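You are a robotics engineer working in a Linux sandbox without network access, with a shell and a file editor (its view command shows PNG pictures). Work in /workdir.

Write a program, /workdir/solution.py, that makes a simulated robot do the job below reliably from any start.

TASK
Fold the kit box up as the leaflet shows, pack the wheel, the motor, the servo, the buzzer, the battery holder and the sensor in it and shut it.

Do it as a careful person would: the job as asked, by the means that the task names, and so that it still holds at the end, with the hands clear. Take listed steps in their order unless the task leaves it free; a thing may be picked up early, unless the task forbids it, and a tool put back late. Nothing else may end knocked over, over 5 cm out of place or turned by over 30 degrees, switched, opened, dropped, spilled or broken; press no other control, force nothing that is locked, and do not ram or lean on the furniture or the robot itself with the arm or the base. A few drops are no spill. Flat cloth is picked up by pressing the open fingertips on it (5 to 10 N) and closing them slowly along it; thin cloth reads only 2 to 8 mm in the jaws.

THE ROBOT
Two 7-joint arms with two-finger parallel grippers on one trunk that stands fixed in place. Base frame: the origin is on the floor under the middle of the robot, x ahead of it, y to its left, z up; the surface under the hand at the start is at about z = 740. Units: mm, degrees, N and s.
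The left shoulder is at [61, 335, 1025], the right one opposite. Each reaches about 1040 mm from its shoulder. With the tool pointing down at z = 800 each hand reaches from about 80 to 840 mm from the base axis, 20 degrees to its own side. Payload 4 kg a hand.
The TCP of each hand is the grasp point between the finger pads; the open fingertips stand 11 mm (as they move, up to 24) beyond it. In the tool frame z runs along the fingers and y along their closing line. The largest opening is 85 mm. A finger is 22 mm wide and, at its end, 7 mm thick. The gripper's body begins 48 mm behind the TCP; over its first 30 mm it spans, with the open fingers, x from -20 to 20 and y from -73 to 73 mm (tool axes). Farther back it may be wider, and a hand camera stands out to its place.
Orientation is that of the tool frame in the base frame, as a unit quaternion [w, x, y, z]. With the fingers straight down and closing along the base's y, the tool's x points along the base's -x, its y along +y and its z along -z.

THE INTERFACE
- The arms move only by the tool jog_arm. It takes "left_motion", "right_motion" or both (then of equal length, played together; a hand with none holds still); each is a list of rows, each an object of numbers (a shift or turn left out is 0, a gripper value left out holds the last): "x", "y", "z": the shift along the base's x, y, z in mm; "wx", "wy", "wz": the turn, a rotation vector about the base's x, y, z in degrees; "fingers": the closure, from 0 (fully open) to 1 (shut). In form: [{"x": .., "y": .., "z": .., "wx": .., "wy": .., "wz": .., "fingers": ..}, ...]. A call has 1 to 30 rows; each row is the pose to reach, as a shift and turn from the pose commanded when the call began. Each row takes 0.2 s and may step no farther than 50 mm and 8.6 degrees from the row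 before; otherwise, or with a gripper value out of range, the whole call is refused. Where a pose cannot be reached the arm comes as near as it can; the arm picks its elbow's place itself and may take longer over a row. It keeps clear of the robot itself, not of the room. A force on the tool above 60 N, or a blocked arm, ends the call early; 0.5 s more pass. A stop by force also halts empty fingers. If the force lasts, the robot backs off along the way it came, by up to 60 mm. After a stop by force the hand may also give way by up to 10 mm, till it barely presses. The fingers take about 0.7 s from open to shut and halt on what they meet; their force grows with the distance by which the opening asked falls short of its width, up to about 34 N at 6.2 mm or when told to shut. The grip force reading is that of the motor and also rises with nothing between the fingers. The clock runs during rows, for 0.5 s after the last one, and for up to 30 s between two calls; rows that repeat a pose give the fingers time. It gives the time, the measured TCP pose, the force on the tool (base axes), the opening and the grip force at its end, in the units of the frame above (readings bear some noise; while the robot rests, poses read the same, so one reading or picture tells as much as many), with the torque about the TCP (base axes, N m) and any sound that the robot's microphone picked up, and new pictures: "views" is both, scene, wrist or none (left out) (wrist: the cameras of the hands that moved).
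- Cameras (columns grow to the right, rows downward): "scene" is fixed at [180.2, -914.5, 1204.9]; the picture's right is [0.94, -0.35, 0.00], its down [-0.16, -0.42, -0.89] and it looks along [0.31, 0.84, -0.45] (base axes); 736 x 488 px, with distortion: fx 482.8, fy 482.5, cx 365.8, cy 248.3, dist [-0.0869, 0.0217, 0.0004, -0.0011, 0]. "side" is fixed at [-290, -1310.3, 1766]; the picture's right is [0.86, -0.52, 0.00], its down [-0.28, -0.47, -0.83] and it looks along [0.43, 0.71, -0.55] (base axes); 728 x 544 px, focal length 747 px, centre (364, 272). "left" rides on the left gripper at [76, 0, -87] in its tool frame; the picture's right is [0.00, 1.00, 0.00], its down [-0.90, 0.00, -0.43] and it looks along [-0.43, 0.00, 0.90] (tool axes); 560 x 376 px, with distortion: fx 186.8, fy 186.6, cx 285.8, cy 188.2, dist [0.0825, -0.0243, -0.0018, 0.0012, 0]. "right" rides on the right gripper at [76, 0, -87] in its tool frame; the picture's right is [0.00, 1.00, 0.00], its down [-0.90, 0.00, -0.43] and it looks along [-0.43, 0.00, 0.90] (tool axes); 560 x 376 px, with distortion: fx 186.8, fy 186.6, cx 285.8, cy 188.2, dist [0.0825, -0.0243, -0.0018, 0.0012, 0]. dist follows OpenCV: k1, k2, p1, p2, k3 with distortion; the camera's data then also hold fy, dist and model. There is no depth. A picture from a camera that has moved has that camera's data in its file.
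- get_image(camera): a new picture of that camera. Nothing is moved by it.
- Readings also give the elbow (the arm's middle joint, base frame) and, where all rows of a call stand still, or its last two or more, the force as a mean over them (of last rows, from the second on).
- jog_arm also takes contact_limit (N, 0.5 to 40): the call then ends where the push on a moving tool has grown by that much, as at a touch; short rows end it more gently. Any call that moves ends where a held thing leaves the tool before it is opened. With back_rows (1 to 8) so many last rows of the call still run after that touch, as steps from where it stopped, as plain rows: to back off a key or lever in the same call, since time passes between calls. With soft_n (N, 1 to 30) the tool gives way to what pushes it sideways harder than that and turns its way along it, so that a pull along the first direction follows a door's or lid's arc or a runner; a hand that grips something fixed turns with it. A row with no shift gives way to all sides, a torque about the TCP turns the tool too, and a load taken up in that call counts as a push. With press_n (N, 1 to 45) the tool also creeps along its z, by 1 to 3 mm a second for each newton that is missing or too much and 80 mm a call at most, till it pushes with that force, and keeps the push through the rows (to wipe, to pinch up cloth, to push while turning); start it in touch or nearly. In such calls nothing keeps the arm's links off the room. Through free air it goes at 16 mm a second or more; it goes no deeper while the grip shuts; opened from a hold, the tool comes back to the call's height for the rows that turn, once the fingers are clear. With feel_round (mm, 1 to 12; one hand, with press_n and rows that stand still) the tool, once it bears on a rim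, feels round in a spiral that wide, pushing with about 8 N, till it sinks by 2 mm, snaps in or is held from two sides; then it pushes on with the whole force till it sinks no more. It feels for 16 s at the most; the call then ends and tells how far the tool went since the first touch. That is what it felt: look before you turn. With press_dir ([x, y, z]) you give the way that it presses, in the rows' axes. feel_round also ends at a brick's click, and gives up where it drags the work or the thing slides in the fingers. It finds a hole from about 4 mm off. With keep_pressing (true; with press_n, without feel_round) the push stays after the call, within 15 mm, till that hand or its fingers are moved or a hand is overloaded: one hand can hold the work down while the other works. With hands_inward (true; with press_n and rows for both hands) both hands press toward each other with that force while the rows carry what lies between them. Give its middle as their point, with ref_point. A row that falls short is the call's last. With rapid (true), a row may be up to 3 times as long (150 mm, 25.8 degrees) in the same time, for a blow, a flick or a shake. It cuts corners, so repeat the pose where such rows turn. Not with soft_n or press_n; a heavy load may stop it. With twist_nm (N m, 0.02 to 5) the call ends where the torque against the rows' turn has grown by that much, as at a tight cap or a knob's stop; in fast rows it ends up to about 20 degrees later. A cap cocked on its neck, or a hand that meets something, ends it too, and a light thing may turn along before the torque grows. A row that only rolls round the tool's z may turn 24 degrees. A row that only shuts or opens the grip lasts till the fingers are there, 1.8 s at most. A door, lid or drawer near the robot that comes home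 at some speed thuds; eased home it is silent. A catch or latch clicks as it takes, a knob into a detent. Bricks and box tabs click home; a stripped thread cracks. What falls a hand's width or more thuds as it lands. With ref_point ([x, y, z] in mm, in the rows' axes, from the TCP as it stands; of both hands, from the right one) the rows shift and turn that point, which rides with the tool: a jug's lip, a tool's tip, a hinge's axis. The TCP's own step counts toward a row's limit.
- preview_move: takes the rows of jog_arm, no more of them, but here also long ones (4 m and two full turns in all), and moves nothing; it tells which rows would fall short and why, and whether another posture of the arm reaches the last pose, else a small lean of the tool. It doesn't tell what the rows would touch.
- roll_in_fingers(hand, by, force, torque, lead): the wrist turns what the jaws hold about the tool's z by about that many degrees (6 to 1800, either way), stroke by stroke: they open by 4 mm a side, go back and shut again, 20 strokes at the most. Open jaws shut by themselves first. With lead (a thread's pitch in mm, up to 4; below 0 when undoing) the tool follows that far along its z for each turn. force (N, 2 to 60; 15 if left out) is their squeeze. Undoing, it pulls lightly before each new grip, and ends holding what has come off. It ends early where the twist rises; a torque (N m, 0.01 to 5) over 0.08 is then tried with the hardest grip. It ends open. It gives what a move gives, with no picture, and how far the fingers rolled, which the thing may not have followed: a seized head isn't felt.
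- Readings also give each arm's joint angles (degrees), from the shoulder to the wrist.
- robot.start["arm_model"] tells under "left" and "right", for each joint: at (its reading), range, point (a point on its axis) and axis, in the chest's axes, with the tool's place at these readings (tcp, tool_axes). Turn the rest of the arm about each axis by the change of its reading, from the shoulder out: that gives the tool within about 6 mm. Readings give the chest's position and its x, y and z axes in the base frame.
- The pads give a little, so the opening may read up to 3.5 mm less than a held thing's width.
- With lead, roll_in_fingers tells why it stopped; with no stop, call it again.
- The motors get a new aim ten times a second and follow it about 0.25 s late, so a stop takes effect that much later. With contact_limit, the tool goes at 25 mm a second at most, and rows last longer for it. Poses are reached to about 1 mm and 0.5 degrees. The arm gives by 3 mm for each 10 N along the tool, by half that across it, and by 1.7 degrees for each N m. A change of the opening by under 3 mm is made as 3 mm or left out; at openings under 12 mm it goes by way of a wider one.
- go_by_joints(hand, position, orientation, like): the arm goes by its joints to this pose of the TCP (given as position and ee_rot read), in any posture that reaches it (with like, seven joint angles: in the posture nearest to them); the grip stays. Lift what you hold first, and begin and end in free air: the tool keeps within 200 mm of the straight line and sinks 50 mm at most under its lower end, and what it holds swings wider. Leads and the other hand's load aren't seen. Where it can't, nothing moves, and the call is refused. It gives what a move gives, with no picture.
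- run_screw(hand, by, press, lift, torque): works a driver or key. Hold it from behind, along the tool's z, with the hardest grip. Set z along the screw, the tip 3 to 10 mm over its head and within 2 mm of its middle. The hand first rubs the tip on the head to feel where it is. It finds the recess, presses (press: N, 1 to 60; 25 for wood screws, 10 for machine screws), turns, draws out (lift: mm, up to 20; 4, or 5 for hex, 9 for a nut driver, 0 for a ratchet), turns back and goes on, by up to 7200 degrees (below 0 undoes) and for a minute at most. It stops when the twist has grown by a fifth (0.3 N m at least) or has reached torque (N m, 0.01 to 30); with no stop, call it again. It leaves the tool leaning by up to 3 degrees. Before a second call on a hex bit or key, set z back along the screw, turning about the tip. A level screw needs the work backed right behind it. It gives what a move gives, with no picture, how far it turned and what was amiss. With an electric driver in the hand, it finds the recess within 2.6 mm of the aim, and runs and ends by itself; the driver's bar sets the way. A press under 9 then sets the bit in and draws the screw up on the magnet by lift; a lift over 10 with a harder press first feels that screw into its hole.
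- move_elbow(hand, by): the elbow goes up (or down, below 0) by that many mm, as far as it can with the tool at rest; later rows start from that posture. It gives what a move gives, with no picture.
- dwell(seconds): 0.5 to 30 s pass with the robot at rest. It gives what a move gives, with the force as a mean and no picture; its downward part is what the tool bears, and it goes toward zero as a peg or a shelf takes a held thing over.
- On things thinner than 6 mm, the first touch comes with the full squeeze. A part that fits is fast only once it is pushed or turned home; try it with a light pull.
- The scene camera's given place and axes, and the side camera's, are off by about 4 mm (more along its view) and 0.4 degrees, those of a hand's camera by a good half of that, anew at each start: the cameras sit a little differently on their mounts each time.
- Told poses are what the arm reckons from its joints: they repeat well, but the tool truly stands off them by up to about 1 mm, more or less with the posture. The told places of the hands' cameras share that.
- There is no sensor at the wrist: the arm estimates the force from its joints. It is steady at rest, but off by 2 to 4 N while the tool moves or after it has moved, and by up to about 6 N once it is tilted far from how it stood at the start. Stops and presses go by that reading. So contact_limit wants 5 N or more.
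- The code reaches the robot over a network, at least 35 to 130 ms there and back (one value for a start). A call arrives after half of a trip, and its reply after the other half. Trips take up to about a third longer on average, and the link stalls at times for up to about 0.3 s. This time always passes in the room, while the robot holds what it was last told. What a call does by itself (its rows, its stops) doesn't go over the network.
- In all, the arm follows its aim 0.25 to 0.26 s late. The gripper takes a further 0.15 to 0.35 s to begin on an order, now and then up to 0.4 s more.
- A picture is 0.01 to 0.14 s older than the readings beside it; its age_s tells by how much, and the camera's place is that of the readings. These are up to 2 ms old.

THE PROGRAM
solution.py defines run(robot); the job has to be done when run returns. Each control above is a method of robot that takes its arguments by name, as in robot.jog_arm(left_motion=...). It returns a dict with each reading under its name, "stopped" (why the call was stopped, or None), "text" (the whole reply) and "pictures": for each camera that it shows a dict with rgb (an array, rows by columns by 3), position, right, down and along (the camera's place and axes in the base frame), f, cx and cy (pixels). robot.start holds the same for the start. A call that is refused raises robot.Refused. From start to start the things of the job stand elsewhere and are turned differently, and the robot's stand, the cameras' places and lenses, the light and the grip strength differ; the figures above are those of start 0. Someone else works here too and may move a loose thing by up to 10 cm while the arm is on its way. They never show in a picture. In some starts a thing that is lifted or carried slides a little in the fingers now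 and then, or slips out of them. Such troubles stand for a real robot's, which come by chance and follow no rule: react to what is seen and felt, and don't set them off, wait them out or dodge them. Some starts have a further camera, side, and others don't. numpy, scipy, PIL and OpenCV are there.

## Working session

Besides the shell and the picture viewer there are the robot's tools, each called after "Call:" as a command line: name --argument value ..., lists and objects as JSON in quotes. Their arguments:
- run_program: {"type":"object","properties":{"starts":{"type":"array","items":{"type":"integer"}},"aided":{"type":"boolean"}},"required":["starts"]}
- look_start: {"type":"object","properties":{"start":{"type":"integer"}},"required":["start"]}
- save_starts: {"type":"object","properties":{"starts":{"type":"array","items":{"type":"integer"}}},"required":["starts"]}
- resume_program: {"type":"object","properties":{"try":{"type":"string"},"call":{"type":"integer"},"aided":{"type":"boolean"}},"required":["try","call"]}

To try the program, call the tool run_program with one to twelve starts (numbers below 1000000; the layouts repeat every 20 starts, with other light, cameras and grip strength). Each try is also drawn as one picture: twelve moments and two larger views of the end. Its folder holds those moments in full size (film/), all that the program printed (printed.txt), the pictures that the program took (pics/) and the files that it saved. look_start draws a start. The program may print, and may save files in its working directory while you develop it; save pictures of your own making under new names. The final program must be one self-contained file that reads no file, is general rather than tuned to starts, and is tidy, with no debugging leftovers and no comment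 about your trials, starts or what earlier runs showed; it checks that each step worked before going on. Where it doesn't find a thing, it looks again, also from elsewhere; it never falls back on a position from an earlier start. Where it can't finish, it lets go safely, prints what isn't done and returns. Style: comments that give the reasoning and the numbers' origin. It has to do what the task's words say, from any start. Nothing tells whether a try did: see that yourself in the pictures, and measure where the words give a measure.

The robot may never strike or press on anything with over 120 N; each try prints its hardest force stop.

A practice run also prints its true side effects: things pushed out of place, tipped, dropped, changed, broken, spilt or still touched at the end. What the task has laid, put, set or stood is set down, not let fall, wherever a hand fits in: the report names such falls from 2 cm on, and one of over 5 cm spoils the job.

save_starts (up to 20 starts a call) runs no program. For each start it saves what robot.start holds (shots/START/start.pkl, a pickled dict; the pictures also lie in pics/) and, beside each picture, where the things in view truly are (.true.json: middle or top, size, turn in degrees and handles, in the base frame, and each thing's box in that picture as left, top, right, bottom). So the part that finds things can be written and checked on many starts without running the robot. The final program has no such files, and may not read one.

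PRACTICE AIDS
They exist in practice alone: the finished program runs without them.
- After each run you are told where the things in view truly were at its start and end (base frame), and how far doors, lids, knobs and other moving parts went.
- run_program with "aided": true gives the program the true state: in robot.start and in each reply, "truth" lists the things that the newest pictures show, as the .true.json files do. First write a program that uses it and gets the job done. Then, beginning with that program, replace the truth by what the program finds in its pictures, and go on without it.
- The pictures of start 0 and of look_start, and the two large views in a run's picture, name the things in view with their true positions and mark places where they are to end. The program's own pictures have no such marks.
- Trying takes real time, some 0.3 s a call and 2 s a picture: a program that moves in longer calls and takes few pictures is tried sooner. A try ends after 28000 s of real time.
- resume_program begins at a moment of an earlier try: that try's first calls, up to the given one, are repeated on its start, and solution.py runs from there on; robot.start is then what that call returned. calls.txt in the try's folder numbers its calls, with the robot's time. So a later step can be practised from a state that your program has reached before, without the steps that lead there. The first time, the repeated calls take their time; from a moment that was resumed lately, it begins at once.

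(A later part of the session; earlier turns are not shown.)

Call:
run_program --starts '[14000,14101,14202,14303,14404,14505,14612,14713,14814,14915,15016,15119]'

```text
start 14000: the program ran to its end; ended at 1201 s after 513 calls; force stops 0; side effects: none; picture: runs/112_start14000/film.png
truly, at the start (base frame, mm): kit box middle [449.0, -160.0, 741.0], turned 172.0 degrees; wheel middle [654.0, 232.0, 758.0], turned -113.0 degrees; kit box inside top [449.0, -162.0, 743.0], turned 172.0 degrees; motor middle [569.0, 267.0, 760.0], turned -21.0 degrees; servo middle [537.0, 194.0, 759.0], turned -26.0 degrees; buzzer middle [620.0, 155.0, 758.0], turned -28.0 degrees; battery holder middle [481.0, 305.0, 758.0], turned -25.0 degrees; sensor middle [449.0, 232.0, 758.0], turned -20.0 degrees; goods board middle [545.0, 233.0, 744.0], turned -113.0 degrees; kit box front wall middle [465.0, -43.0, 741.0], turned to -0.0 degrees (shut 90.0, open 0.0); kit box wall top middle [469.0, -13.0, 741.0], turned to -0.0 degrees (shut 90.0, open 0.0); kit box inner wall middle [473.0, 16.0, 741.0], turned to -0.0 degrees (shut 90.0, open 0.0); kit box right front ear middle [343.0, -27.0, 741.0], turned to -0.0 degrees (shut 90.0, open 0.0); kit box left front ear middle [586.0, -60.0, 741.0], turned to -0.0 degrees (shut 90.0, open 0.0); kit box right side middle [327.0, -144.0, 741.0], turned to 0.0 degrees (shut 90.0, open 0.0); kit box left side middle [571.0, -177.0, 741.0], turned to 0.0 degrees (shut 90.0, open 0.0)
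truly, at the end (base frame, mm): kit box middle [459.0, -201.0, 741.0], turned 180.0 degrees; wheel middle [405.0, -226.0, 752.0], turned -145.0 degrees; kit box inside top [459.0, -202.0, 743.0], turned 180.0 degrees; motor middle [464.0, -163.0, 754.0], turned -90.0 degrees; servo middle [513.0, -227.0, 753.0], turned 0.0 degrees; buzzer middle [416.0, -155.0, 752.0], turned -87.0 degrees; battery holder middle [460.0, -240.0, 752.0], turned -90.0 degrees; sensor middle [505.0, -158.0, 752.0], turned -90.0 degrees; kit box right lid wing middle [366.0, -205.0, 773.0], turned to 88.0 degrees (shut 90.0, open 0.0); kit box right side middle [362.0, -201.0, 768.0], turned to 89.7 degrees (shut 90.0, open 0.0); kit box lid middle [459.0, -208.0, 793.0], turned to 93.1 degrees (shut 90.0, open 0.0); kit box right back ear middle [392.0, -289.0, 768.0], turned to 89.5 degrees (shut 90.0, open 0.0); kit box right front ear middle [392.0, -112.0, 768.0], turned to 89.6 degrees (shut 90.0, open 0.0); kit box wall top middle [459.0, -112.0, 794.0], turned to 94.2 degrees (shut 90.0, open 0.0); kit box back wall middle [459.0, -293.0, 768.0], turned to 87.6 degrees (shut 90.0, open 0.0); kit box lid flap middle [459.0, -120.0, 770.0], turned to 86.6 degrees (shut 90.0, open 0.0)
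truly, parts that move: kit box front wall turns from 90 (shut) to 0 (open) degrees: -0 at the start, -0 to 90.6 on the way, 89.5 at the end; kit box wall top turns from 90 (shut) to 0 (open) degrees: -0 at the start, -0 to 98.6 on the way, 94.2 at the end; kit box inner wall turns from 90 (shut) to 0 (open) degrees: -0 at the start, -0.3 to 108.5 on the way, 85 at the end; kit box right front ear turns from 90 (shut) to 0 (open) degrees: -0 at the start, -35.5 to 156.3 on the way, 89.6 at the end; kit box left front ear turns from 90 (shut) to 0 (open) degrees: -0 at the start, -51.7 to 156.5 on the way, 89.6 at the end; kit box right side turns from 90 (shut) to 0 (open) degrees: 0 at the start, 0 to 148.7 on the way, 89.7 at the end; kit box left side turns from 90 (shut) to 0 (open) degrees: 0 at the start, 0 to 153 on the way, 90.1 at the end; kit box back wall turns from 90 (shut) to 0 (open) degrees: -0 at the start, -0 to 90.5 on the way, 87.6 at the end
The grip on the buzzer has failed.
The buzzer isn't where it was seen.
The box is folded, packed and shut.

start 14101: the program ran to its end; ended at 1152 s after 512 calls; force stops 0; side effects: none; picture: runs/112_start14101/film.png
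truly, at the start (base frame, mm): kit box middle [423.0, -122.0, 741.0], turned 162.0 degrees; wheel middle [346.0, 313.0, 758.0], turned 53.0 degrees; kit box inside top [422.0, -124.0, 743.0], turned 162.0 degrees; motor middle [420.0, 260.0, 760.0], turned 145.0 degrees; servo middle [468.0, 323.0, 759.0], turned 140.0 degrees; buzzer middle [396.0, 381.0, 758.0], turned 138.0 degrees; battery holder middle [498.0, 202.0, 758.0], turned 141.0 degrees; sensor middle [545.0, 266.0, 758.0], turned 146.0 degrees; kit box left front ear middle [576.0, -47.0, 741.0], turned to -0.0 degrees (shut 90.0, open 0.0); kit box left side middle [540.0, -159.0, 741.0], turned to 0.0 degrees (shut 90.0, open 0.0); kit box front wall middle [459.0, -9.0, 741.0], turned to -0.0 degrees (shut 90.0, open 0.0); kit box wall top middle [468.0, 19.0, 741.0], turned to -0.0 degrees (shut 90.0, open 0.0); box leaflet middle [764.0, -117.0, 873.0], turned -105.0 degrees; kit box inner wall middle [476.0, 47.0, 741.0], turned to -0.0 degrees (shut 90.0, open 0.0); kit box left back ear middle [504.0, -271.0, 741.0], turned to 0.0 degrees (shut 90.0, open 0.0); kit box back wall middle [387.0, -235.0, 741.0], turned to -0.0 degrees (shut 90.0, open 0.0)
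truly, at the end (base frame, mm): kit box middle [460.0, -200.0, 741.0], turned 180.0 degrees; wheel middle [406.0, -225.0, 752.0], turned 36.0 degrees; kit box inside top [460.0, -202.0, 743.0], turned 180.0 degrees; motor middle [464.0, -166.0, 754.0], turned 90.0 degrees; servo middle [514.0, -227.0, 753.0], turned 179.0 degrees; buzzer middle [418.0, -156.0, 752.0], turned 90.0 degrees; battery holder middle [459.0, -239.0, 752.0], turned 90.0 degrees; sensor middle [509.0, -156.0, 752.0], turned 90.0 degrees; kit box right lid wing middle [369.0, -204.0, 773.0], turned to 91.2 degrees (shut 90.0, open 0.0); kit box right side middle [364.0, -200.0, 768.0], turned to 89.8 degrees (shut 90.0, open 0.0); kit box lid middle [460.0, -208.0, 794.0], turned to 92.8 degrees (shut 90.0, open 0.0); kit box right back ear middle [393.0, -289.0, 768.0], turned to 89.5 degrees (shut 90.0, open 0.0); kit box right front ear middle [394.0, -112.0, 768.0], turned to 89.6 degrees (shut 90.0, open 0.0); kit box back wall middle [460.0, -293.0, 768.0], turned to 87.6 degrees (shut 90.0, open 0.0); kit box wall top middle [461.0, -112.0, 794.0], turned to 94.2 degrees (shut 90.0, open 0.0); kit box lid flap middle [461.0, -120.0, 771.0], turned to 87.0 degrees (shut 90.0, open 0.0)
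truly, parts that move: kit box left front ear turns from 90 (shut) to 0 (open) degrees: -0 at the start, -56.4 to 156.3 on the way, 89.6 at the end; kit box left side turns from 90 (shut) to 0 (open) degrees: 0 at the start, 0 to 154.3 on the way, 89.8 at the end; kit box front wall turns from 90 (shut) to 0 (open) degrees: -0 at the start, -0 to 90.5 on the way, 89.5 at the end; kit box wall top turns from 90 (shut) to 0 (open) degrees: -0 at the start, -0.4 to 98.1 on the way, 94.2 at the end; kit box inner wall turns from 90 (shut) to 0 (open) degrees: -0 at the start, -1.1 to 108.8 on the way, 85 at the end; kit box left back ear turns from 90 (shut) to 0 (open) degrees: 0 at the start, -56.3 to 156.3 on the way, 89.5 at the end; kit box back wall turns from 90 (shut) to 0 (open) degrees: -0 at the start, -0 to 90.5 on the way, 87.6 at the end; kit box right back ear turns from 90 (shut) to 0 (open) degrees: 0 at the start, -30.7 to 156.1 on the way, 89.5 at the end
The box is folded, packed and shut.

start 14202: the program ran to its end; ended at 1153 s after 491 calls; force stops 0; side effects: none; picture: runs/112_start14202/film.png
truly, at the start (base frame, mm): kit box middle [467.0, -45.0, 741.0], turned 165.0 degrees; wheel middle [394.0, 265.0, 758.0], turned 97.0 degrees; kit box inside top [467.0, -47.0, 743.0], turned 165.0 degrees; motor middle [484.0, 279.0, 760.0], turned -171.0 degrees; servo middle [475.0, 357.0, 759.0], turned -176.0 degrees; buzzer middle [383.0, 348.0, 758.0], turned -178.0 degrees; battery holder middle [580.0, 291.0, 758.0], turned -175.0 degrees; sensor middle [570.0, 370.0, 758.0], turned -170.0 degrees; kit box right side middle [349.0, -13.0, 741.0], turned to 0.0 degrees (shut 90.0, open 0.0); kit box front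 wall middle [499.0, 69.0, 741.0], turned to -0.0 degrees (shut 90.0, open 0.0); kit box back wall middle [436.0, -159.0, 741.0], turned to -0.0 degrees (shut 90.0, open 0.0); kit box left side middle [586.0, -78.0, 741.0], turned to 0.0 degrees (shut 90.0, open 0.0); kit box wall top middle [507.0, 97.0, 741.0], turned to -0.0 degrees (shut 90.0, open 0.0); kit box right front ear middle [380.0, 101.0, 741.0], turned to -0.0 degrees (shut 90.0, open 0.0); kit box right back ear middle [318.0, -126.0, 741.0], turned to 0.0 degrees (shut 90.0, open 0.0); kit box left front ear middle [617.0, 35.0, 741.0], turned to -0.0 degrees (shut 90.0, open 0.0)
truly, at the end (base frame, mm): kit box middle [460.0, -198.0, 741.0], turned 180.0 degrees; wheel middle [406.0, -222.0, 752.0], turned -36.0 degrees; kit box inside top [460.0, -199.0, 743.0], turned 180.0 degrees; motor middle [465.0, -162.0, 754.0], turned 90.0 degrees; servo middle [513.0, -225.0, 753.0], turned 180.0 degrees; buzzer middle [419.0, -152.0, 752.0], turned 89.0 degrees; battery holder middle [460.0, -239.0, 752.0], turned 90.0 degrees; sensor middle [507.0, -156.0, 752.0], turned 90.0 degrees; kit box right lid wing middle [369.0, -201.0, 773.0], turned to 92.8 degrees (shut 90.0, open 0.0); kit box right side middle [363.0, -198.0, 768.0], turned to 89.5 degrees (shut 90.0, open 0.0); kit box lid middle [460.0, -205.0, 794.0], turned to 92.8 degrees (shut 90.0, open 0.0); kit box right back ear middle [393.0, -286.0, 768.0], turned to 89.5 degrees (shut 90.0, open 0.0); kit box right front ear middle [393.0, -109.0, 768.0], turned to 89.6 degrees (shut 90.0, open 0.0); kit box back wall middle [460.0, -290.0, 768.0], turned to 87.6 degrees (shut 90.0, open 0.0); kit box wall top middle [460.0, -109.0,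 794.0], turned to 92.3 degrees (shut 90.0, open 0.0); kit box lid flap middle [460.0, -117.0, 771.0], turned to 86.9 degrees (shut 90.0, open 0.0)
truly, parts that move: kit box right side turns from 90 (shut) to 0 (open) degrees: 0 at the start, 0 to 147.6 on the way, 89.5 at the end; kit box front wall turns from 90 (shut) to 0 (open) degrees: -0 at the start, -0 to 90.5 on the way, 89.5 at the end; kit box back wall turns from 90 (shut) to 0 (open) degrees: -0 at the start, -0 to 90.5 on the way, 87.6 at the end; kit box left side turns from 90 (shut) to 0 (open) degrees: 0 at the start, 0 to 153.5 on the way, 89.9 at the end; kit box wall top turns from 90 (shut) to 0 (open) degrees: -0 at the start, -0.1 to 98.5 on the way, 92.3 at the end; kit box right front ear turns from 90 (shut) to 0 (open) degrees: -0 at the start, -30.8 to 156.3 on the way, 89.6 at the end; kit box right back ear turns from 90 (shut) to 0 (open) degrees: 0 at the start, -30.7 to 156 on the way, 89.5 at the end; kit box left front ear turns from 90 (shut) to 0 (open) degrees: -0 at the start, -53.4 to 156.7 on the way, 89.6 at the end
The wheel isn't where it was seen.
The box is folded, packed and shut.

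start 14303: the program ran to its end; ended at 1167 s after 498 calls; force stops 0; side effects: none; picture: runs/112_start14303/film.png
truly, at the start (base frame, mm): kit box middle [512.0, -100.0, 741.0], turned -167.0 degrees; wheel middle [406.0, 249.0, 758.0], turned 89.0 degrees; kit box inside top [512.0, -102.0, 743.0], turned -167.0 degrees; motor middle [497.0, 249.0, 760.0], turned -179.0 degrees; servo middle [499.0, 328.0, 759.0], turned 176.0 degrees; buzzer middle [407.0, 333.0, 758.0], turned 174.0 degrees; battery holder middle [594.0, 248.0, 758.0], turned 177.0 degrees; sensor middle [595.0, 328.0, 758.0], turned -178.0 degrees; kit box left side middle [632.0, -73.0, 741.0], turned to 0.0 degrees (shut 90.0, open 0.0); kit box front wall middle [486.0, 15.0, 741.0], turned to -0.0 degrees (shut 90.0, open 0.0); kit box back wall middle [538.0, -215.0, 741.0], turned to -0.0 degrees (shut 90.0, open 0.0); kit box right side middle [392.0, -127.0, 741.0], turned to 0.0 degrees (shut 90.0, open 0.0); kit box wall top middle [479.0, 45.0, 741.0], turned to -0.0 degrees (shut 90.0, open 0.0); kit box left front ear middle [606.0, 42.0, 741.0], turned to -0.0 degrees (shut 90.0, open 0.0); kit box left back ear middle [658.0, -188.0, 741.0], turned to 0.0 degrees (shut 90.0, open 0.0); kit box inner wall middle [473.0, 73.0, 741.0], turned to -0.0 degrees (shut 90.0, open 0.0)
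truly, at the end (base frame, mm): kit box middle [458.0, -197.0, 741.0], turned 179.0 degrees; wheel middle [403.0, -221.0, 752.0], turned 108.0 degrees; kit box inside top [458.0, -198.0, 743.0], turned 179.0 degrees; motor middle [463.0, -159.0, 754.0], turned 90.0 degrees; servo middle [512.0, -225.0, 753.0], turned 180.0 degrees; buzzer middle [417.0, -150.0, 752.0], turned 86.0 degrees; battery holder middle [458.0, -236.0, 752.0], turned 89.0 degrees; sensor middle [506.0, -154.0, 752.0], turned 90.0 degrees; kit box right lid wing middle [366.0, -200.0, 773.0], turned to 91.8 degrees (shut 90.0, open 0.0); kit box right side middle [361.0, -196.0, 768.0], turned to 89.4 degrees (shut 90.0, open 0.0); kit box lid middle [457.0, -204.0, 794.0], turned to 92.8 degrees (shut 90.0, open 0.0); kit box right back ear middle [389.0, -285.0, 768.0], turned to 89.5 degrees (shut 90.0, open 0.0); kit box right front ear middle [391.0, -108.0, 768.0], turned to 89.6 degrees (shut 90.0, open 0.0); kit box wall top middle [458.0, -108.0, 794.0], turned to 90.9 degrees (shut 90.0, open 0.0); kit box back wall middle [457.0, -289.0, 768.0], turned to 87.6 degrees (shut 90.0, open 0.0); kit box lid flap middle [458.0, -116.0, 771.0], turned to 87.0 degrees (shut 90.0, open 0.0)
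truly, parts that move: kit box left side turns from 90 (shut) to 0 (open) degrees: 0 at the start, 0 to 151.1 on the way, 89.4 at the end; kit box front wall turns from 90 (shut) to 0 (open) degrees: -0 at the start, -0 to 90.6 on the way, 89.5 at the end; kit box back wall turns from 90 (shut) to 0 (open) degrees: -0 at the start, -0 to 90.5 on the way, 87.6 at the end; kit box right side turns from 90 (shut) to 0 (open) degrees: 0 at the start, 0 to 147.6 on the way, 89.4 at the end; kit box wall top turns from 90 (shut) to 0 (open) degrees: -0 at the start, -0.4 to 98.5 on the way, 90.9 at the end; kit box left front ear turns from 90 (shut) to 0 (open) degrees: -0 at the start, -44.3 to 156.6 on the way, 89.6 at the end; kit box left back ear turns from 90 (shut) to 0 (open) degrees: 0 at the start, -44.3 to 156.6 on the way, 89.5 at the end; kit box inner wall turns from 90 (shut) to 0 (open) degrees: -0 at the start, -1.1 to 109 on the way, 88.3 at the end
The grip on the wheel has failed.
The wheel isn't where it was seen.
The box is folded, packed and shut.

start 14404: the program ran to its end; ended at 1115 s after 500 calls; force stops 0; side effects: none; picture: runs/112_start14404/film.png
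truly, at the start (base frame, mm): kit box middle [517.0, -138.0, 741.0], turned 178.0 degrees; wheel middle [622.0, 239.0, 758.0], turned -112.0 degrees; kit box inside top [517.0, -140.0, 743.0], turned 178.0 degrees; motor middle [536.0, 271.0, 760.0], turned -20.0 degrees; servo middle [507.0, 198.0, 759.0], turned -25.0 degrees; buzzer middle [591.0, 161.0, 758.0], turned -27.0 degrees; battery holder middle [446.0, 307.0, 758.0], turned -24.0 degrees; sensor middle [417.0, 232.0, 758.0], turned -19.0 degrees; kit box right side middle [394.0, -134.0, 741.0], turned to 0.0 degrees (shut 90.0, open 0.0); goods board middle [513.0, 237.0, 744.0], turned -112.0 degrees; kit box right front ear middle [398.0, -17.0, 741.0], turned to -0.0 degrees (shut 90.0, open 0.0); kit box front wall middle [521.0, -20.0, 741.0], turned to -0.0 degrees (shut 90.0, open 0.0); kit box wall top middle [522.0, 10.0, 741.0], turned to -0.0 degrees (shut 90.0, open 0.0); kit box right back ear middle [391.0, -252.0, 741.0], turned to 0.0 degrees (shut 90.0, open 0.0); kit box back wall middle [514.0, -256.0, 741.0], turned to -0.0 degrees (shut 90.0, open 0.0); kit box inner wall middle [523.0, 40.0, 741.0], turned to -0.0 degrees (shut 90.0, open 0.0)
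truly, at the end (base frame, mm): kit box middle [462.0, -199.0, 741.0], turned 179.0 degrees; wheel middle [406.0, -221.0, 752.0], turned 143.0 degrees; kit box inside top [462.0, -200.0, 743.0], turned 179.0 degrees; motor middle [466.0, -160.0, 754.0], turned -91.0 degrees; servo middle [513.0, -225.0, 753.0], turned 0.0 degrees; buzzer middle [420.0, -153.0, 752.0], turned -93.0 degrees; battery holder middle [459.0, -238.0, 752.0], turned -91.0 degrees; sensor middle [509.0, -155.0, 752.0], turned -91.0 degrees; kit box right lid wing middle [370.0, -201.0, 773.0], turned to 90.2 degrees (shut 90.0, open 0.0); kit box right side middle [366.0, -197.0, 768.0], turned to 89.5 degrees (shut 90.0, open 0.0); kit box lid middle [462.0, -206.0, 794.0], turned to 92.8 degrees (shut 90.0, open 0.0); kit box right back ear middle [393.0, -286.0, 768.0], turned to 89.5 degrees (shut 90.0, open 0.0); kit box right front ear middle [396.0, -109.0, 768.0], turned to 89.6 degrees (shut 90.0, open 0.0); kit box wall top middle [464.0, -110.0, 794.0], turned to 92.0 degrees (shut 90.0, open 0.0); kit box back wall middle [461.0, -291.0, 768.0], turned to 87.6 degrees (shut 90.0, open 0.0); kit box lid flap middle [464.0, -118.0, 771.0], turned to 87.0 degrees (shut 90.0, open 0.0)
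truly, parts that move: kit box right side turns from 90 (shut) to 0 (open) degrees: 0 at the start, 0 to 146.9 on the way, 89.5 at the end; kit box right front ear turns from 90 (shut) to 0 (open) degrees: -0 at the start, -27.9 to 156.6 on the way, 89.6 at the end; kit box front wall turns from 90 (shut) to 0 (open) degrees: -0 at the start, -0 to 90.6 on the way, 89.5 at the end; kit box wall top turns from 90 (shut) to 0 (open) degrees: -0 at the start, -0 to 98.5 on the way, 92 at the end; kit box right back ear turns from 90 (shut) to 0 (open) degrees: 0 at the start, -27.9 to 156.5 on the way, 89.5 at the end; kit box back wall turns from 90 (shut) to 0 (open) degrees: -0 at the start, -0 to 90.5 on the way, 87.6 at the end; kit box inner wall turns from 90 (shut) to 0 (open) degrees: -0 at the start, -0.5 to 108.5 on the way, 87.2 at the end; kit box left back ear turns from 90 (shut) to 0 (open) degrees: 0 at the start, -41.8 to 156 on the way, 89.5 at the end
The grip on the servo has failed.
The servo isn't where it was seen.
The box is folded, packed and shut.

start 14505: the program ran to its end; ended at 1168 s after 504 calls; force stops 0; side effects: none; picture: runs/112_start14505/film.png
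truly, at the start (base frame, mm): kit box middle [447.0, -119.0, 741.0], turned 173.0 degrees; wheel middle [591.0, 248.0, 758.0], turned -94.0 degrees; kit box inside top [447.0, -121.0, 743.0], turned 173.0 degrees; motor middle [500.0, 252.0, 760.0], turned -2.0 degrees; servo middle [494.0, 173.0, 759.0], turned -7.0 degrees; buzzer middle [585.0, 164.0, 758.0], turned -9.0 degrees; battery holder middle [403.0, 259.0, 758.0], turned -6.0 degrees; sensor middle [398.0, 179.0, 758.0], turned -1.0 degrees; kit box left side middle [569.0, -133.0, 741.0], turned to 0.0 degrees (shut 90.0, open 0.0); kit box left back ear middle [556.0, -250.0, 741.0], turned to 0.0 degrees (shut 90.0, open 0.0); kit box left front ear middle [583.0, -16.0, 741.0], turned to -0.0 degrees (shut 90.0, open 0.0); kit box back wall middle [434.0, -236.0, 741.0], turned to -0.0 degrees (shut 90.0, open 0.0); kit box front wall middle [461.0, -1.0, 741.0], turned to -0.0 degrees (shut 90.0, open 0.0); box leaflet middle [780.0, -189.0, 873.0], turned -93.0 degrees; kit box wall top middle [464.0, 28.0, 741.0], turned to -0.0 degrees (shut 90.0, open 0.0); goods board middle [488.0, 213.0, 744.0], turned -94.0 degrees
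truly, at the end (base frame, mm): kit box middle [460.0, -198.0, 741.0], turned -180.0 degrees; wheel middle [406.0, -222.0, 752.0], turned -109.0 degrees; kit box inside top [460.0, -200.0, 743.0], turned -180.0 degrees; motor middle [464.0, -159.0, 754.0], turned -91.0 degrees; servo middle [514.0, -225.0, 753.0], turned 0.0 degrees; buzzer middle [417.0, -153.0, 752.0], turned -88.0 degrees; battery holder middle [459.0, -237.0, 752.0], turned -90.0 degrees; sensor middle [507.0, -155.0, 752.0], turned -89.0 degrees; kit box right lid wing middle [368.0, -203.0, 773.0], turned to 91.2 degrees (shut 90.0, open 0.0); kit box right side middle [363.0, -199.0, 768.0], turned to 89.6 degrees (shut 90.0, open 0.0); kit box lid middle [460.0, -205.0, 793.0], turned to 93.0 degrees (shut 90.0, open 0.0); kit box right back ear middle [393.0, -287.0, 768.0], turned to 89.5 degrees (shut 90.0, open 0.0); kit box right front ear middle [392.0, -110.0, 768.0], turned to 89.6 degrees (shut 90.0, open 0.0); kit box wall top middle [459.0, -110.0, 794.0], turned to 93.3 degrees (shut 90.0, open 0.0); kit box back wall middle [460.0, -291.0, 768.0], turned to 87.7 degrees (shut 90.0, open 0.0); kit box lid flap middle [459.0, -118.0, 770.0], turned to 86.8 degrees (shut 90.0, open 0.0)
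truly, parts that move: kit box left side turns from 90 (shut) to 0 (open) degrees: 0 at the start, 0 to 153.2 on the way, 90 at the end; kit box left back ear turns from 90 (shut) to 0 (open) degrees: 0 at the start, -52.4 to 155.9 on the way, 89.5 at the end; kit box left front ear turns from 90 (shut) to 0 (open) degrees: -0 at the start, -52.5 to 156.2 on the way, 89.6 at the end; kit box back wall turns from 90 (shut) to 0 (open) degrees: -0 at the start, -0 to 90.5 on the way, 87.7 at the end; kit box front wall turns from 90 (shut) to 0 (open) degrees: -0 at the start, -0 to 90.6 on the way, 89.5 at the end; kit box wall top turns from 90 (shut) to 0 (open) degrees: -0 at the start, -0 to 98.5 on the way, 93.3 at the end; kit box right back ear turns from 90 (shut) to 0 (open) degrees: 0 at the start, -31 to 156.2 on the way, 89.5 at the end; kit box right side turns from 90 (shut) to 0 (open) degrees: 0 at the start, 0 to 147.7 on the way, 89.6 at the end
The box is folded, packed and shut.

start 14612: the program ran to its end; ended at 1158 s after 503 calls; force stops 0; side effects: none; picture: runs/112_start14612/film.png
truly, at the start (base frame, mm): kit box middle [398.0, -117.0, 741.0], turned 180.0 degrees; wheel middle [494.0, 358.0, 758.0], turned -68.0 degrees; kit box inside top [398.0, -119.0, 743.0], turned 180.0 degrees; motor middle [409.0, 323.0, 760.0], turned 24.0 degrees; servo middle [438.0, 249.0, 759.0], turned 19.0 degrees; buzzer middle [524.0, 280.0, 758.0], turned 17.0 degrees; battery holder middle [319.0, 288.0, 758.0], turned 20.0 degrees; sensor middle [349.0, 213.0, 758.0], turned 25.0 degrees; goods board middle [416.0, 283.0, 744.0], turned -68.0 degrees; kit box front wall middle [398.0, 1.0, 741.0], turned to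 -0.0 degrees (shut 90.0, open 0.0); kit box wall top middle [399.0, 31.0, 741.0], turned to -0.0 degrees (shut 90.0, open 0.0); kit box inner wall middle [399.0, 60.0, 741.0], turned to -0.0 degrees (shut 90.0, open 0.0); kit box right front ear middle [275.0, 0.0, 741.0], turned to -0.0 degrees (shut 90.0, open 0.0); kit box right side middle [275.0, -117.0, 741.0], turned to 0.0 degrees (shut 90.0, open 0.0); kit box left front ear middle [521.0, 0.0, 741.0], turned to -0.0 degrees (shut 90.0, open 0.0); kit box left side middle [522.0, -117.0, 741.0], turned to 0.0 degrees (shut 90.0, open 0.0)
truly, at the end (base frame, mm): kit box middle [459.0, -195.0, 741.0], turned 180.0 degrees; wheel middle [405.0, -219.0, 752.0], turned -145.0 degrees; kit box inside top [459.0, -197.0, 743.0], turned 180.0 degrees; motor middle [463.0, -158.0, 754.0], turned -90.0 degrees; servo middle [512.0, -223.0, 753.0], turned 0.0 degrees; buzzer middle [417.0, -149.0, 752.0], turned -88.0 degrees; battery holder middle [459.0, -235.0, 752.0], turned -90.0 degrees; sensor middle [506.0, -154.0, 752.0], turned 90.0 degrees; kit box right lid wing middle [367.0, -199.0, 773.0], turned to 90.9 degrees (shut 90.0, open 0.0); kit box right side middle [362.0, -195.0, 768.0], turned to 89.7 degrees (shut 90.0, open 0.0); kit box lid middle [459.0, -202.0, 794.0], turned to 92.9 degrees (shut 90.0, open 0.0); kit box right back ear middle [392.0, -284.0, 768.0], turned to 89.5 degrees (shut 90.0, open 0.0); kit box back wall middle [459.0, -288.0, 768.0], turned to 87.6 degrees (shut 90.0, open 0.0); kit box right front ear middle [392.0, -107.0, 768.0], turned to 89.6 degrees (shut 90.0, open 0.0); kit box wall top middle [459.0, -107.0, 794.0], turned to 94.1 degrees (shut 90.0, open 0.0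); kit box lid flap middle [459.0, -115.0, 771.0], turned to 86.8 degrees (shut 90.0, open 0.0)
truly, parts that move: kit box front wall turns from 90 (shut) to 0 (open) degrees: -0 at the start, -0 to 90.5 on the way, 89.5 at the end; kit box wall top turns from 90 (shut) to 0 (open) degrees: -0 at the start, -0 to 98.4 on the way, 94.1 at the end; kit box inner wall turns from 90 (shut) to 0 (open) degrees: -0 at the start, -0.2 to 108.5 on the way, 85.1 at the end; kit box right front ear turns from 90 (shut) to 0 (open) degrees: -0 at the start, -31.6 to 156 on the way, 89.6 at the end; kit box right side turns from 90 (shut) to 0 (open) degrees: 0 at the start, 0 to 147.8 on the way, 89.7 at the end; kit box left front ear turns from 90 (shut) to 0 (open) degrees: -0 at the start, -58.7 to 156.6 on the way, 89.6 at the end; kit box left side turns from 90 (shut) to 0 (open) degrees: 0 at the start, 0 to 155 on the way, 89.8 at the end; kit box back wall turns from 90 (shut) to 0 (open) degrees: -0 at the start, -0 to 90.5 on the way, 87.6 at the end
The box is folded, packed and shut.

start 14713: the program ran to its end; ended at 1197 s after 507 calls; force stops 0; side effects: none; picture: runs/112_start14713/film.png
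truly, at the start (base frame, mm): kit box middle [454.0, -43.0, 741.0], turned 161.0 degrees; wheel middle [488.0, 440.0, 758.0], turned -23.0 degrees; kit box inside top [454.0, -44.0, 743.0], turned 161.0 degrees; motor middle [454.0, 355.0, 760.0], turned 69.0 degrees; servo middle [527.0, 324.0, 759.0], turned 64.0 degrees; buzzer middle [566.0, 408.0, 758.0], turned 62.0 degrees; battery holder middle [417.0, 267.0, 758.0], turned 65.0 degrees; sensor middle [490.0, 235.0, 758.0], turned 70.0 degrees; kit box right side middle [338.0, -2.0, 741.0], turned to 0.0 degrees (shut 90.0, open 0.0); kit box right front ear middle [377.0, 109.0, 741.0], turned to -0.0 degrees (shut 90.0, open 0.0); kit box front wall middle [493.0, 69.0, 741.0], turned to -0.0 degrees (shut 90.0, open 0.0); kit box wall top middle [503.0, 97.0, 741.0], turned to -0.0 degrees (shut 90.0, open 0.0); kit box right back ear middle [299.0, -113.0, 741.0], turned to 0.0 degrees (shut 90.0, open 0.0); kit box inner wall middle [513.0, 125.0, 741.0], turned to -0.0 degrees (shut 90.0, open 0.0); kit box back wall middle [415.0, -154.0, 741.0], turned to -0.0 degrees (shut 90.0, open 0.0); goods board middle [488.0, 332.0, 744.0], turned -23.0 degrees
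truly, at the end (base frame, mm): kit box middle [456.0, -196.0, 741.0], turned 180.0 degrees; wheel middle [402.0, -221.0, 752.0], turned -44.0 degrees; kit box inside top [456.0, -198.0, 743.0], turned 180.0 degrees; motor middle [460.0, -159.0, 754.0], turned 90.0 degrees; servo middle [509.0, -223.0, 753.0], turned 0.0 degrees; buzzer middle [414.0, -150.0, 752.0], turned 89.0 degrees; battery holder middle [457.0, -238.0, 752.0], turned 90.0 degrees; sensor middle [503.0, -153.0, 752.0], turned 90.0 degrees; kit box right lid wing middle [365.0, -200.0, 773.0], turned to 91.9 degrees (shut 90.0, open 0.0); kit box right side middle [359.0, -196.0, 768.0], turned to 89.7 degrees (shut 90.0, open 0.0); kit box lid middle [456.0, -203.0, 794.0], turned to 93.0 degrees (shut 90.0, open 0.0); kit box right back ear middle [389.0, -285.0, 768.0], turned to 89.5 degrees (shut 90.0, open 0.0); kit box right front ear middle [389.0, -108.0, 768.0], turned to 89.6 degrees (shut 90.0, open 0.0); kit box wall top middle [456.0, -108.0, 794.0], turned to 94.2 degrees (shut 90.0, open 0.0); kit box back wall middle [456.0, -289.0, 768.0], turned to 87.7 degrees (shut 90.0, open 0.0); kit box lid flap middle [456.0, -116.0, 771.0], turned to 86.8 degrees (shut 90.0, open 0.0)
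truly, parts that move: kit box right side turns from 90 (shut) to 0 (open) degrees: 0 at the start, 0 to 148.2 on the way, 89.7 at the end; kit box right front ear turns from 90 (shut) to 0 (open) degrees: -0 at the start, -33.6 to 156 on the way, 89.6 at the end; kit box front wall turns from 90 (shut) to 0 (open) degrees: -0 at the start, -0 to 90.6 on the way, 89.5 at the end; kit box wall top turns from 90 (shut) to 0 (open) degrees: -0 at the start, -0.3 to 98.4 on the way, 94.2 at the end; kit box right back ear turns from 90 (shut) to 0 (open) degrees: 0 at the start, -33.5 to 156.4 on the way, 89.5 at the end; kit box inner wall turns from 90 (shut) to 0 (open) degrees: -0 at the start, -0.8 to 108.8 on the way, 85 at the end; kit box back wall turns from 90 (shut) to 0 (open) degrees: -0 at the start, -0 to 90.5 on the way, 87.7 at the end; kit box left side turns from 90 (shut) to 0 (open) degrees: 0 at the start, 0 to 153.2 on the way, 89.8 at the end
The box is folded, packed and shut.

start 14814: the program ran to its end; ended at 1192 s after 512 calls; force stops 0; side effects: none; picture: runs/112_start14814/film.png
truly, at the start (base frame, mm): kit box middle [441.0, -40.0, 741.0], turned -173.0 degrees; wheel middle [553.0, 321.0, 758.0], turned -144.0 degrees; kit box inside top [441.0, -41.0, 743.0], turned -173.0 degrees; motor middle [497.0, 394.0, 760.0], turned -52.0 degrees; servo middle [433.0, 348.0, 759.0], turned -57.0 degrees; buzzer middle [485.0, 272.0, 758.0], turned -59.0 degrees; battery holder middle [440.0, 472.0, 758.0], turned -56.0 degrees; sensor middle [376.0, 425.0, 758.0], turned -51.0 degrees; kit box front wall middle [427.0, 78.0, 741.0], turned to -0.0 degrees (shut 90.0, open 0.0); kit box right front ear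 middle [305.0, 63.0, 741.0], turned to -0.0 degrees (shut 90.0, open 0.0); kit box right side middle [318.0, -54.0, 741.0], turned to 0.0 degrees (shut 90.0, open 0.0); kit box wall top middle [423.0, 108.0, 741.0], turned to -0.0 degrees (shut 90.0, open 0.0); kit box inner wall middle [420.0, 137.0, 741.0], turned to -0.0 degrees (shut 90.0, open 0.0); goods board middle [460.0, 377.0, 744.0], turned -144.0 degrees; kit box back wall middle [455.0, -157.0, 741.0], turned to -0.0 degrees (shut 90.0, open 0.0); kit box right back ear middle [333.0, -171.0, 741.0], turned to 0.0 degrees (shut 90.0, open 0.0)
truly, at the end (base frame, mm): kit box middle [457.0, -197.0, 741.0], turned 180.0 degrees; wheel middle [402.0, -221.0, 752.0], turned -144.0 degrees; kit box inside top [457.0, -198.0, 743.0], turned 180.0 degrees; motor middle [460.0, -159.0, 754.0], turned -90.0 degrees; servo middle [509.0, -224.0, 753.0], turned 179.0 degrees; buzzer middle [413.0, -152.0, 752.0], turned -91.0 degrees; battery holder middle [457.0, -237.0, 752.0], turned -90.0 degrees; sensor middle [503.0, -153.0, 752.0], turned -90.0 degrees; kit box right lid wing middle [365.0, -200.0, 773.0], turned to 92.0 degrees (shut 90.0, open 0.0); kit box right side middle [360.0, -197.0, 768.0], turned to 89.7 degrees (shut 90.0, open 0.0); kit box lid middle [457.0, -204.0, 794.0], turned to 93.0 degrees (shut 90.0, open 0.0); kit box right back ear middle [389.0, -285.0, 768.0], turned to 89.5 degrees (shut 90.0, open 0.0); kit box right front ear middle [389.0, -108.0, 768.0], turned to 89.6 degrees (shut 90.0, open 0.0); kit box wall top middle [457.0, -108.0, 794.0], turned to 94.2 degrees (shut 90.0, open 0.0); kit box back wall middle [456.0, -289.0, 768.0], turned to 87.7 degrees (shut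 90.0, open 0.0); kit box lid flap middle [457.0, -117.0, 770.0], turned to 86.8 degrees (shut 90.0, open 0.0)
truly, parts that move: kit box front wall turns from 90 (shut) to 0 (open) degrees: -0 at the start, -0 to 90.5 on the way, 89.5 at the end; kit box right front ear turns from 90 (shut) to 0 (open) degrees: -0 at the start, -32.9 to 156.1 on the way, 89.6 at the end; kit box right side turns from 90 (shut) to 0 (open) degrees: 0 at the start, 0 to 148.1 on the way, 89.7 at the end; kit box wall top turns from 90 (shut) to 0 (open) degrees: -0 at the start, -0.5 to 97.9 on the way, 94.2 at the end; kit box inner wall turns from 90 (shut) to 0 (open) degrees: -0 at the start, -1.2 to 108.8 on the way, 85 at the end; kit box back wall turns from 90 (shut) to 0 (open) degrees: -0 at the start, -0 to 90.5 on the way, 87.7 at the end; kit box right back ear turns from 90 (shut) to 0 (open) degrees: 0 at the start, -32.8 to 156 on the way, 89.5 at the end; kit box left back ear turns from 90 (shut) to 0 (open) degrees: 0 at the start, -49.4 to 155.7 on the way, 89.5 at the end
The box is folded, packed and shut.

start 14915: the program ran to its end; ended at 1151 s after 503 calls; force stops 0; side effects: none; picture: runs/112_start14915/film.png
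truly, at the start (base frame, mm): kit box middle [412.0, -80.0, 741.0], turned -164.0 degrees; wheel middle [518.0, 267.0, 758.0], turned -90.0 degrees; kit box inside top [413.0, -82.0, 743.0], turned -164.0 degrees; motor middle [427.0, 265.0, 760.0], turned 2.0 degrees; servo middle [427.0, 186.0, 759.0], turned -3.0 degrees; buzzer middle [518.0, 183.0, 758.0], turned -5.0 degrees; battery holder middle [330.0, 264.0, 758.0], turned -2.0 degrees; sensor middle [330.0, 184.0, 758.0], turned 3.0 degrees; kit box front wall middle [380.0, 34.0, 741.0], turned to -0.0 degrees (shut 90.0, open 0.0); kit box right side middle [294.0, -114.0, 741.0], turned to 0.0 degrees (shut 90.0, open 0.0); kit box wall top middle [371.0, 62.0, 741.0], turned to -0.0 degrees (shut 90.0, open 0.0); goods board middle [418.0, 225.0, 744.0], turned -90.0 degrees; kit box right front ear middle [262.0, -1.0, 741.0], turned to -0.0 degrees (shut 90.0, open 0.0); kit box inner wall middle [363.0, 91.0, 741.0], turned to -0.0 degrees (shut 90.0, open 0.0); kit box left side middle [531.0, -46.0, 741.0], turned to 0.0 degrees (shut 90.0, open 0.0); kit box back wall middle [445.0, -194.0, 741.0], turned to -0.0 degrees (shut 90.0, open 0.0)
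truly, at the end (base frame, mm): kit box middle [458.0, -197.0, 741.0], turned 179.0 degrees; wheel middle [404.0, -221.0, 752.0], turned -173.0 degrees; kit box inside top [458.0, -199.0, 743.0], turned 179.0 degrees; motor middle [462.0, -158.0, 754.0], turned -90.0 degrees; servo middle [510.0, -223.0, 753.0], turned 0.0 degrees; buzzer middle [416.0, -149.0, 752.0], turned -89.0 degrees; battery holder middle [456.0, -233.0, 752.0], turned -91.0 degrees; sensor middle [505.0, -154.0, 752.0], turned -91.0 degrees; kit box right lid wing middle [366.0, -200.0, 772.0], turned to 91.0 degrees (shut 90.0, open 0.0); kit box right side middle [361.0, -196.0, 768.0], turned to 89.7 degrees (shut 90.0, open 0.0); kit box lid middle [457.0, -204.0, 793.0], turned to 93.3 degrees (shut 90.0, open 0.0); kit box right back ear middle [389.0, -285.0, 768.0], turned to 89.5 degrees (shut 90.0, open 0.0); kit box right front ear middle [391.0, -108.0, 768.0], turned to 89.6 degrees (shut 90.0, open 0.0); kit box wall top middle [459.0, -109.0, 794.0], turned to 94.1 degrees (shut 90.0, open 0.0); kit box back wall middle [456.0, -290.0, 768.0], turned to 87.7 degrees (shut 90.0, open 0.0); kit box lid flap middle [459.0, -117.0, 769.0], turned to 86.5 degrees (shut 90.0, open 0.0)
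truly, parts that move: kit box front wall turns from 90 (shut) to 0 (open) degrees: -0 at the start, -0 to 90.5 on the way, 89.5 at the end; kit box right side turns from 90 (shut) to 0 (open) degrees: 0 at the start, 0 to 148.3 on the way, 89.7 at the end; kit box wall top turns from 90 (shut) to 0 (open) degrees: -0 at the start, -0 to 98.5 on the way, 94.1 at the end; kit box right front ear turns from 90 (shut) to 0 (open) degrees: -0 at the start, -33.7 to 155.6 on the way, 89.6 at the end; kit box inner wall turns from 90 (shut) to 0 (open) degrees: -0 at the start, -0 to 109.7 on the way, 85.1 at the end; kit box left side turns from 90 (shut) to 0 (open) degrees: 0 at the start, 0 to 154.4 on the way, 89.8 at the end; kit box back wall turns from 90 (shut) to 0 (open) degrees: -0 at the start, -0 to 90.5 on the way, 87.7 at the end; kit box left back ear turns from 90 (shut) to 0 (open) degrees: 0 at the start, -56.6 to 156.4 on the way, 89.5 at the end
The box is folded, packed and shut.

start 15016: the program ran to its end; ended at 1213 s after 505 calls; force stops 0; side effects: none; picture: runs/112_start15016/film.png
truly, at the start (base frame, mm): kit box middle [382.0, -95.0, 741.0], turned 168.0 degrees; wheel middle [469.0, 286.0, 758.0], turned -84.0 degrees; kit box inside top [382.0, -97.0, 743.0], turned 168.0 degrees; motor middle [378.0, 275.0, 760.0], turned 8.0 degrees; servo middle [386.0, 196.0, 759.0], turned 3.0 degrees; buzzer middle [478.0, 203.0, 758.0], turned 1.0 degrees; battery holder middle [282.0, 265.0, 758.0], turned 4.0 degrees; sensor middle [291.0, 185.0, 758.0], turned 9.0 degrees; kit box left side middle [502.0, -121.0, 741.0], turned to 0.0 degrees (shut 90.0, open 0.0); kit box left front ear middle [527.0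, -6.0, 741.0], turned to -0.0 degrees (shut 90.0, open 0.0); kit box front wall middle [407.0, 21.0, 741.0], turned to -0.0 degrees (shut 90.0, open 0.0); kit box wall top middle [413.0, 50.0, 741.0], turned to -0.0 degrees (shut 90.0, open 0.0); kit box inner wall middle [419.0, 79.0, 741.0], turned to -0.0 degrees (shut 90.0, open 0.0); kit box left back ear middle [478.0, -236.0, 741.0], turned to 0.0 degrees (shut 90.0, open 0.0); kit box back wall middle [357.0, -211.0, 741.0], turned to -0.0 degrees (shut 90.0, open 0.0); goods board middle [374.0, 234.0, 744.0], turned -84.0 degrees
truly, at the end (base frame, mm): kit box middle [448.0, -199.0, 741.0], turned 180.0 degrees; wheel middle [393.0, -223.0, 752.0], turned -72.0 degrees; kit box inside top [448.0, -201.0, 743.0], turned 180.0 degrees; motor middle [453.0, -161.0, 754.0], turned -90.0 degrees; servo middle [501.0, -226.0, 753.0], turned 0.0 degrees; buzzer middle [406.0, -153.0, 752.0], turned -90.0 degrees; battery holder middle [448.0, -239.0, 752.0], turned 90.0 degrees; sensor middle [495.0, -155.0, 752.0], turned -90.0 degrees; kit box right lid wing middle [357.0, -202.0, 772.0], turned to 93.1 degrees (shut 90.0, open 0.0); kit box right side middle [351.0, -198.0, 768.0], turned to 89.7 degrees (shut 90.0, open 0.0); kit box lid middle [448.0, -206.0, 793.0], turned to 93.2 degrees (shut 90.0, open 0.0); kit box right back ear middle [380.0, -287.0, 768.0], turned to 89.5 degrees (shut 90.0, open 0.0); kit box right front ear middle [381.0, -110.0, 768.0], turned to 89.6 degrees (shut 90.0, open 0.0); kit box wall top middle [448.0, -111.0, 794.0], turned to 93.9 degrees (shut 90.0, open 0.0); kit box back wall middle [447.0, -292.0, 768.0], turned to 87.7 degrees (shut 90.0, open 0.0); kit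 box lid flap middle [448.0, -119.0, 770.0], turned to 86.6 degrees (shut 90.0, open 0.0)
truly, parts that move: kit box left side turns from 90 (shut) to 0 (open) degrees: 0 at the start, 0 to 154.8 on the way, 89.7 at the end; kit box left front ear turns from 90 (shut) to 0 (open) degrees: -0 at the start, -57.9 to 157 on the way, 89.6 at the end; kit box front wall turns from 90 (shut) to 0 (open) degrees: -0 at the start, -0 to 90.5 on the way, 89.5 at the end; kit box wall top turns from 90 (shut) to 0 (open) degrees: -0 at the start, -0 to 98.4 on the way, 93.9 at the end; kit box inner wall turns from 90 (shut) to 0 (open) degrees: -0 at the start, -0.8 to 109.3 on the way, 85.4 at the end; kit box left back ear turns from 90 (shut) to 0 (open) degrees: 0 at the start, -57.9 to 156.7 on the way, 89.5 at the end; kit box back wall turns from 90 (shut) to 0 (open) degrees: -0 at the start, -0 to 90.5 on the way, 87.7 at the end; kit box right back ear turns from 90 (shut) to 0 (open) degrees: 0 at the start, -31.2 to 156 on the way, 89.5 at the end
The wheel isn't where it was seen.
The box is folded, packed and shut.

start 15119: the program ran to its end; ended at 1164 s after 508 calls; force stops 0; side effects: none; picture: runs/112_start15119/film.png
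truly, at the start (base frame, mm): kit box middle [419.0, -126.0, 741.0], turned -168.0 degrees; wheel middle [415.0, 381.0, 758.0], turned -16.0 degrees; kit box inside top [419.0, -127.0, 743.0], turned -168.0 degrees; motor middle [393.0, 292.0, 760.0], turned 76.0 degrees; servo middle [469.0, 271.0, 759.0], turned 71.0 degrees; buzzer middle [496.0, 358.0, 758.0], turned 69.0 degrees; battery holder middle [367.0, 199.0, 758.0], turned 72.0 degrees; sensor middle [444.0, 178.0, 758.0], turned 77.0 degrees; kit box front wall middle [395.0, -10.0, 741.0], turned to -0.0 degrees (shut 90.0, open 0.0); kit box left front ear middle [515.0, 14.0, 741.0], turned to -0.0 degrees (shut 90.0, open 0.0); kit box wall top middle [389.0, 19.0, 741.0], turned to -0.0 degrees (shut 90.0, open 0.0); kit box left side middle [539.0, -101.0, 741.0], turned to 0.0 degrees (shut 90.0, open 0.0); kit box inner wall middle [383.0, 48.0, 741.0], turned to -0.0 degrees (shut 90.0, open 0.0); goods board middle [429.0, 273.0, 744.0], turned -16.0 degrees; box leaflet middle [705.0, -114.0, 873.0], turned -86.0 degrees; kit box right front ear middle [274.0, -36.0, 741.0], turned to -0.0 degrees (shut 90.0, open 0.0)
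truly, at the end (base frame, mm): kit box middle [456.0, -196.0, 741.0], turned 180.0 degrees; wheel middle [402.0, -218.0, 752.0], turned -1.0 degrees; kit box inside top [456.0, -197.0, 743.0], turned 180.0 degrees; motor middle [461.0, -159.0, 754.0], turned 90.0 degrees; servo middle [509.0, -222.0, 753.0], turned 0.0 degrees; buzzer middle [414.0, -149.0, 752.0], turned 91.0 degrees; battery holder middle [456.0, -235.0, 752.0], turned 90.0 degrees; sensor middle [503.0, -153.0, 752.0], turned 89.0 degrees; kit box right lid wing middle [363.0, -199.0, 772.0], turned to 88.0 degrees (shut 90.0, open 0.0); kit box right side middle [359.0, -195.0, 768.0], turned to 89.7 degrees (shut 90.0, open 0.0); kit box lid middle [456.0, -203.0, 793.0], turned to 93.3 degrees (shut 90.0, open 0.0); kit box right back ear middle [389.0, -284.0, 768.0], turned to 89.5 degrees (shut 90.0, open 0.0); kit box right front ear middle [389.0, -107.0, 768.0], turned to 89.6 degrees (shut 90.0, open 0.0); kit box wall top middle [456.0, -107.0, 794.0], turned to 93.4 degrees (shut 90.0, open 0.0); kit box back wall middle [456.0, -288.0, 768.0], turned to 87.7 degrees (shut 90.0, open 0.0); kit box lid flap middle [456.0, -115.0, 769.0], turned to 86.4 degrees (shut 90.0, open 0.0)
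truly, parts that move: kit box front wall turns from 90 (shut) to 0 (open) degrees: -0 at the start, -0 to 90.5 on the way, 89.5 at the end; kit box left front ear turns from 90 (shut) to 0 (open) degrees: -0 at the start, -60.3 to 156.2 on the way, 89.6 at the end; kit box wall top turns from 90 (shut) to 0 (open) degrees: -0 at the start, -0 to 98.4 on the way, 93.4 at the end; kit box left side turns from 90 (shut) to 0 (open) degrees: 0 at the start, 0 to 155.5 on the way, 89.7 at the end; kit box inner wall turns from 90 (shut) to 0 (open) degrees: -0 at the start, -0.2 to 108.8 on the way, 85.8 at the end; kit box right front ear turns from 90 (shut) to 0 (open) degrees: -0 at the start, -37 to 155.8 on the way, 89.6 at the end; kit box back wall turns from 90 (shut) to 0 (open) degrees: -0 at the start, -0 to 90.5 on the way, 87.7 at the end; kit box left back ear turns from 90 (shut) to 0 (open) degrees: 0 at the start, -60.3 to 156.2 on the way, 89.5 at the end
The box is folded, packed and shut.
```

```bash
cd /workdir && for s in 14000 14303 14404; do echo == $s; ls runs/112_start$s/pics | tail -40 | tr '\n' ' '; echo; done; tail -150 runs/112_start14303/calls.txt | head -12 | cut -c1-200
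```

```text
== 14000
375_right.json 375_right.png 389_right.json 389_right.png 399_left.json 399_left.png 403_left.json 403_left.png 418_left.json 418_left.png 422_left.json 422_left.png 438_left.json 438_left.png 441_left.json 441_left.png 457_left.json 457_left.png 460_left.json 460_left.png 476_left.json 476_left.png 479_left.json 479_left.png 487_left.json 487_left.png 490_left.json 490_left.png 506_left.json 506_left.png 509_left.json 509_left.png 525_left.json 525_left.png 528_left.json 528_left.png 533_left.json 533_left.png 568_left.json 568_left.png 
== 14303
358_right.json 358_right.png 373_right.json 373_right.png 384_left.json 384_left.png 387_left.json 387_left.png 403_left.json 403_left.png 407_left.json 407_left.png 415_left.json 415_left.png 419_left.json 419_left.png 434_left.json 434_left.png 438_left.json 438_left.png 453_left.json 453_left.png 457_left.json 457_left.png 472_left.json 472_left.png 475_left.json 475_left.png 491_left.json 491_left.png 494_left.json 494_left.png 510_left.json 510_left.png 513_left.json 513_left.png 518_left.json 518_left.png 553_left.json 553_left.png 
== 14404
360_right.json 360_right.png 374_right.json 374_right.png 385_left.json 385_left.png 389_left.json 389_left.png 405_left.json 405_left.png 408_left.json 408_left.png 424_left.json 424_left.png 427_left.json 427_left.png 435_left.json 435_left.png 438_left.json 438_left.png 454_left.json 454_left.png 457_left.json 457_left.png 473_left.json 473_left.png 476_left.json 476_left.png 492_left.json 492_left.png 495_left.json 495_left.png 511_left.json 511_left.png 514_left.json 514_left.png 519_left.json 519_left.png 554_left.json 554_left.png 
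349 781.4 s jog_arm
350 782.5 s jog_arm
351 784.3 s jog_arm
352 785.3 s jog_arm
353 794.9 s go_by_joints
354 796.4 s jog_arm
355 796.5 s get_image
356 807.3 s go_by_joints
357 808.0 s jog_arm
358 808.1 s get_image
359 819.9 s go_by_joints
360 821.1 s jog_arm
```

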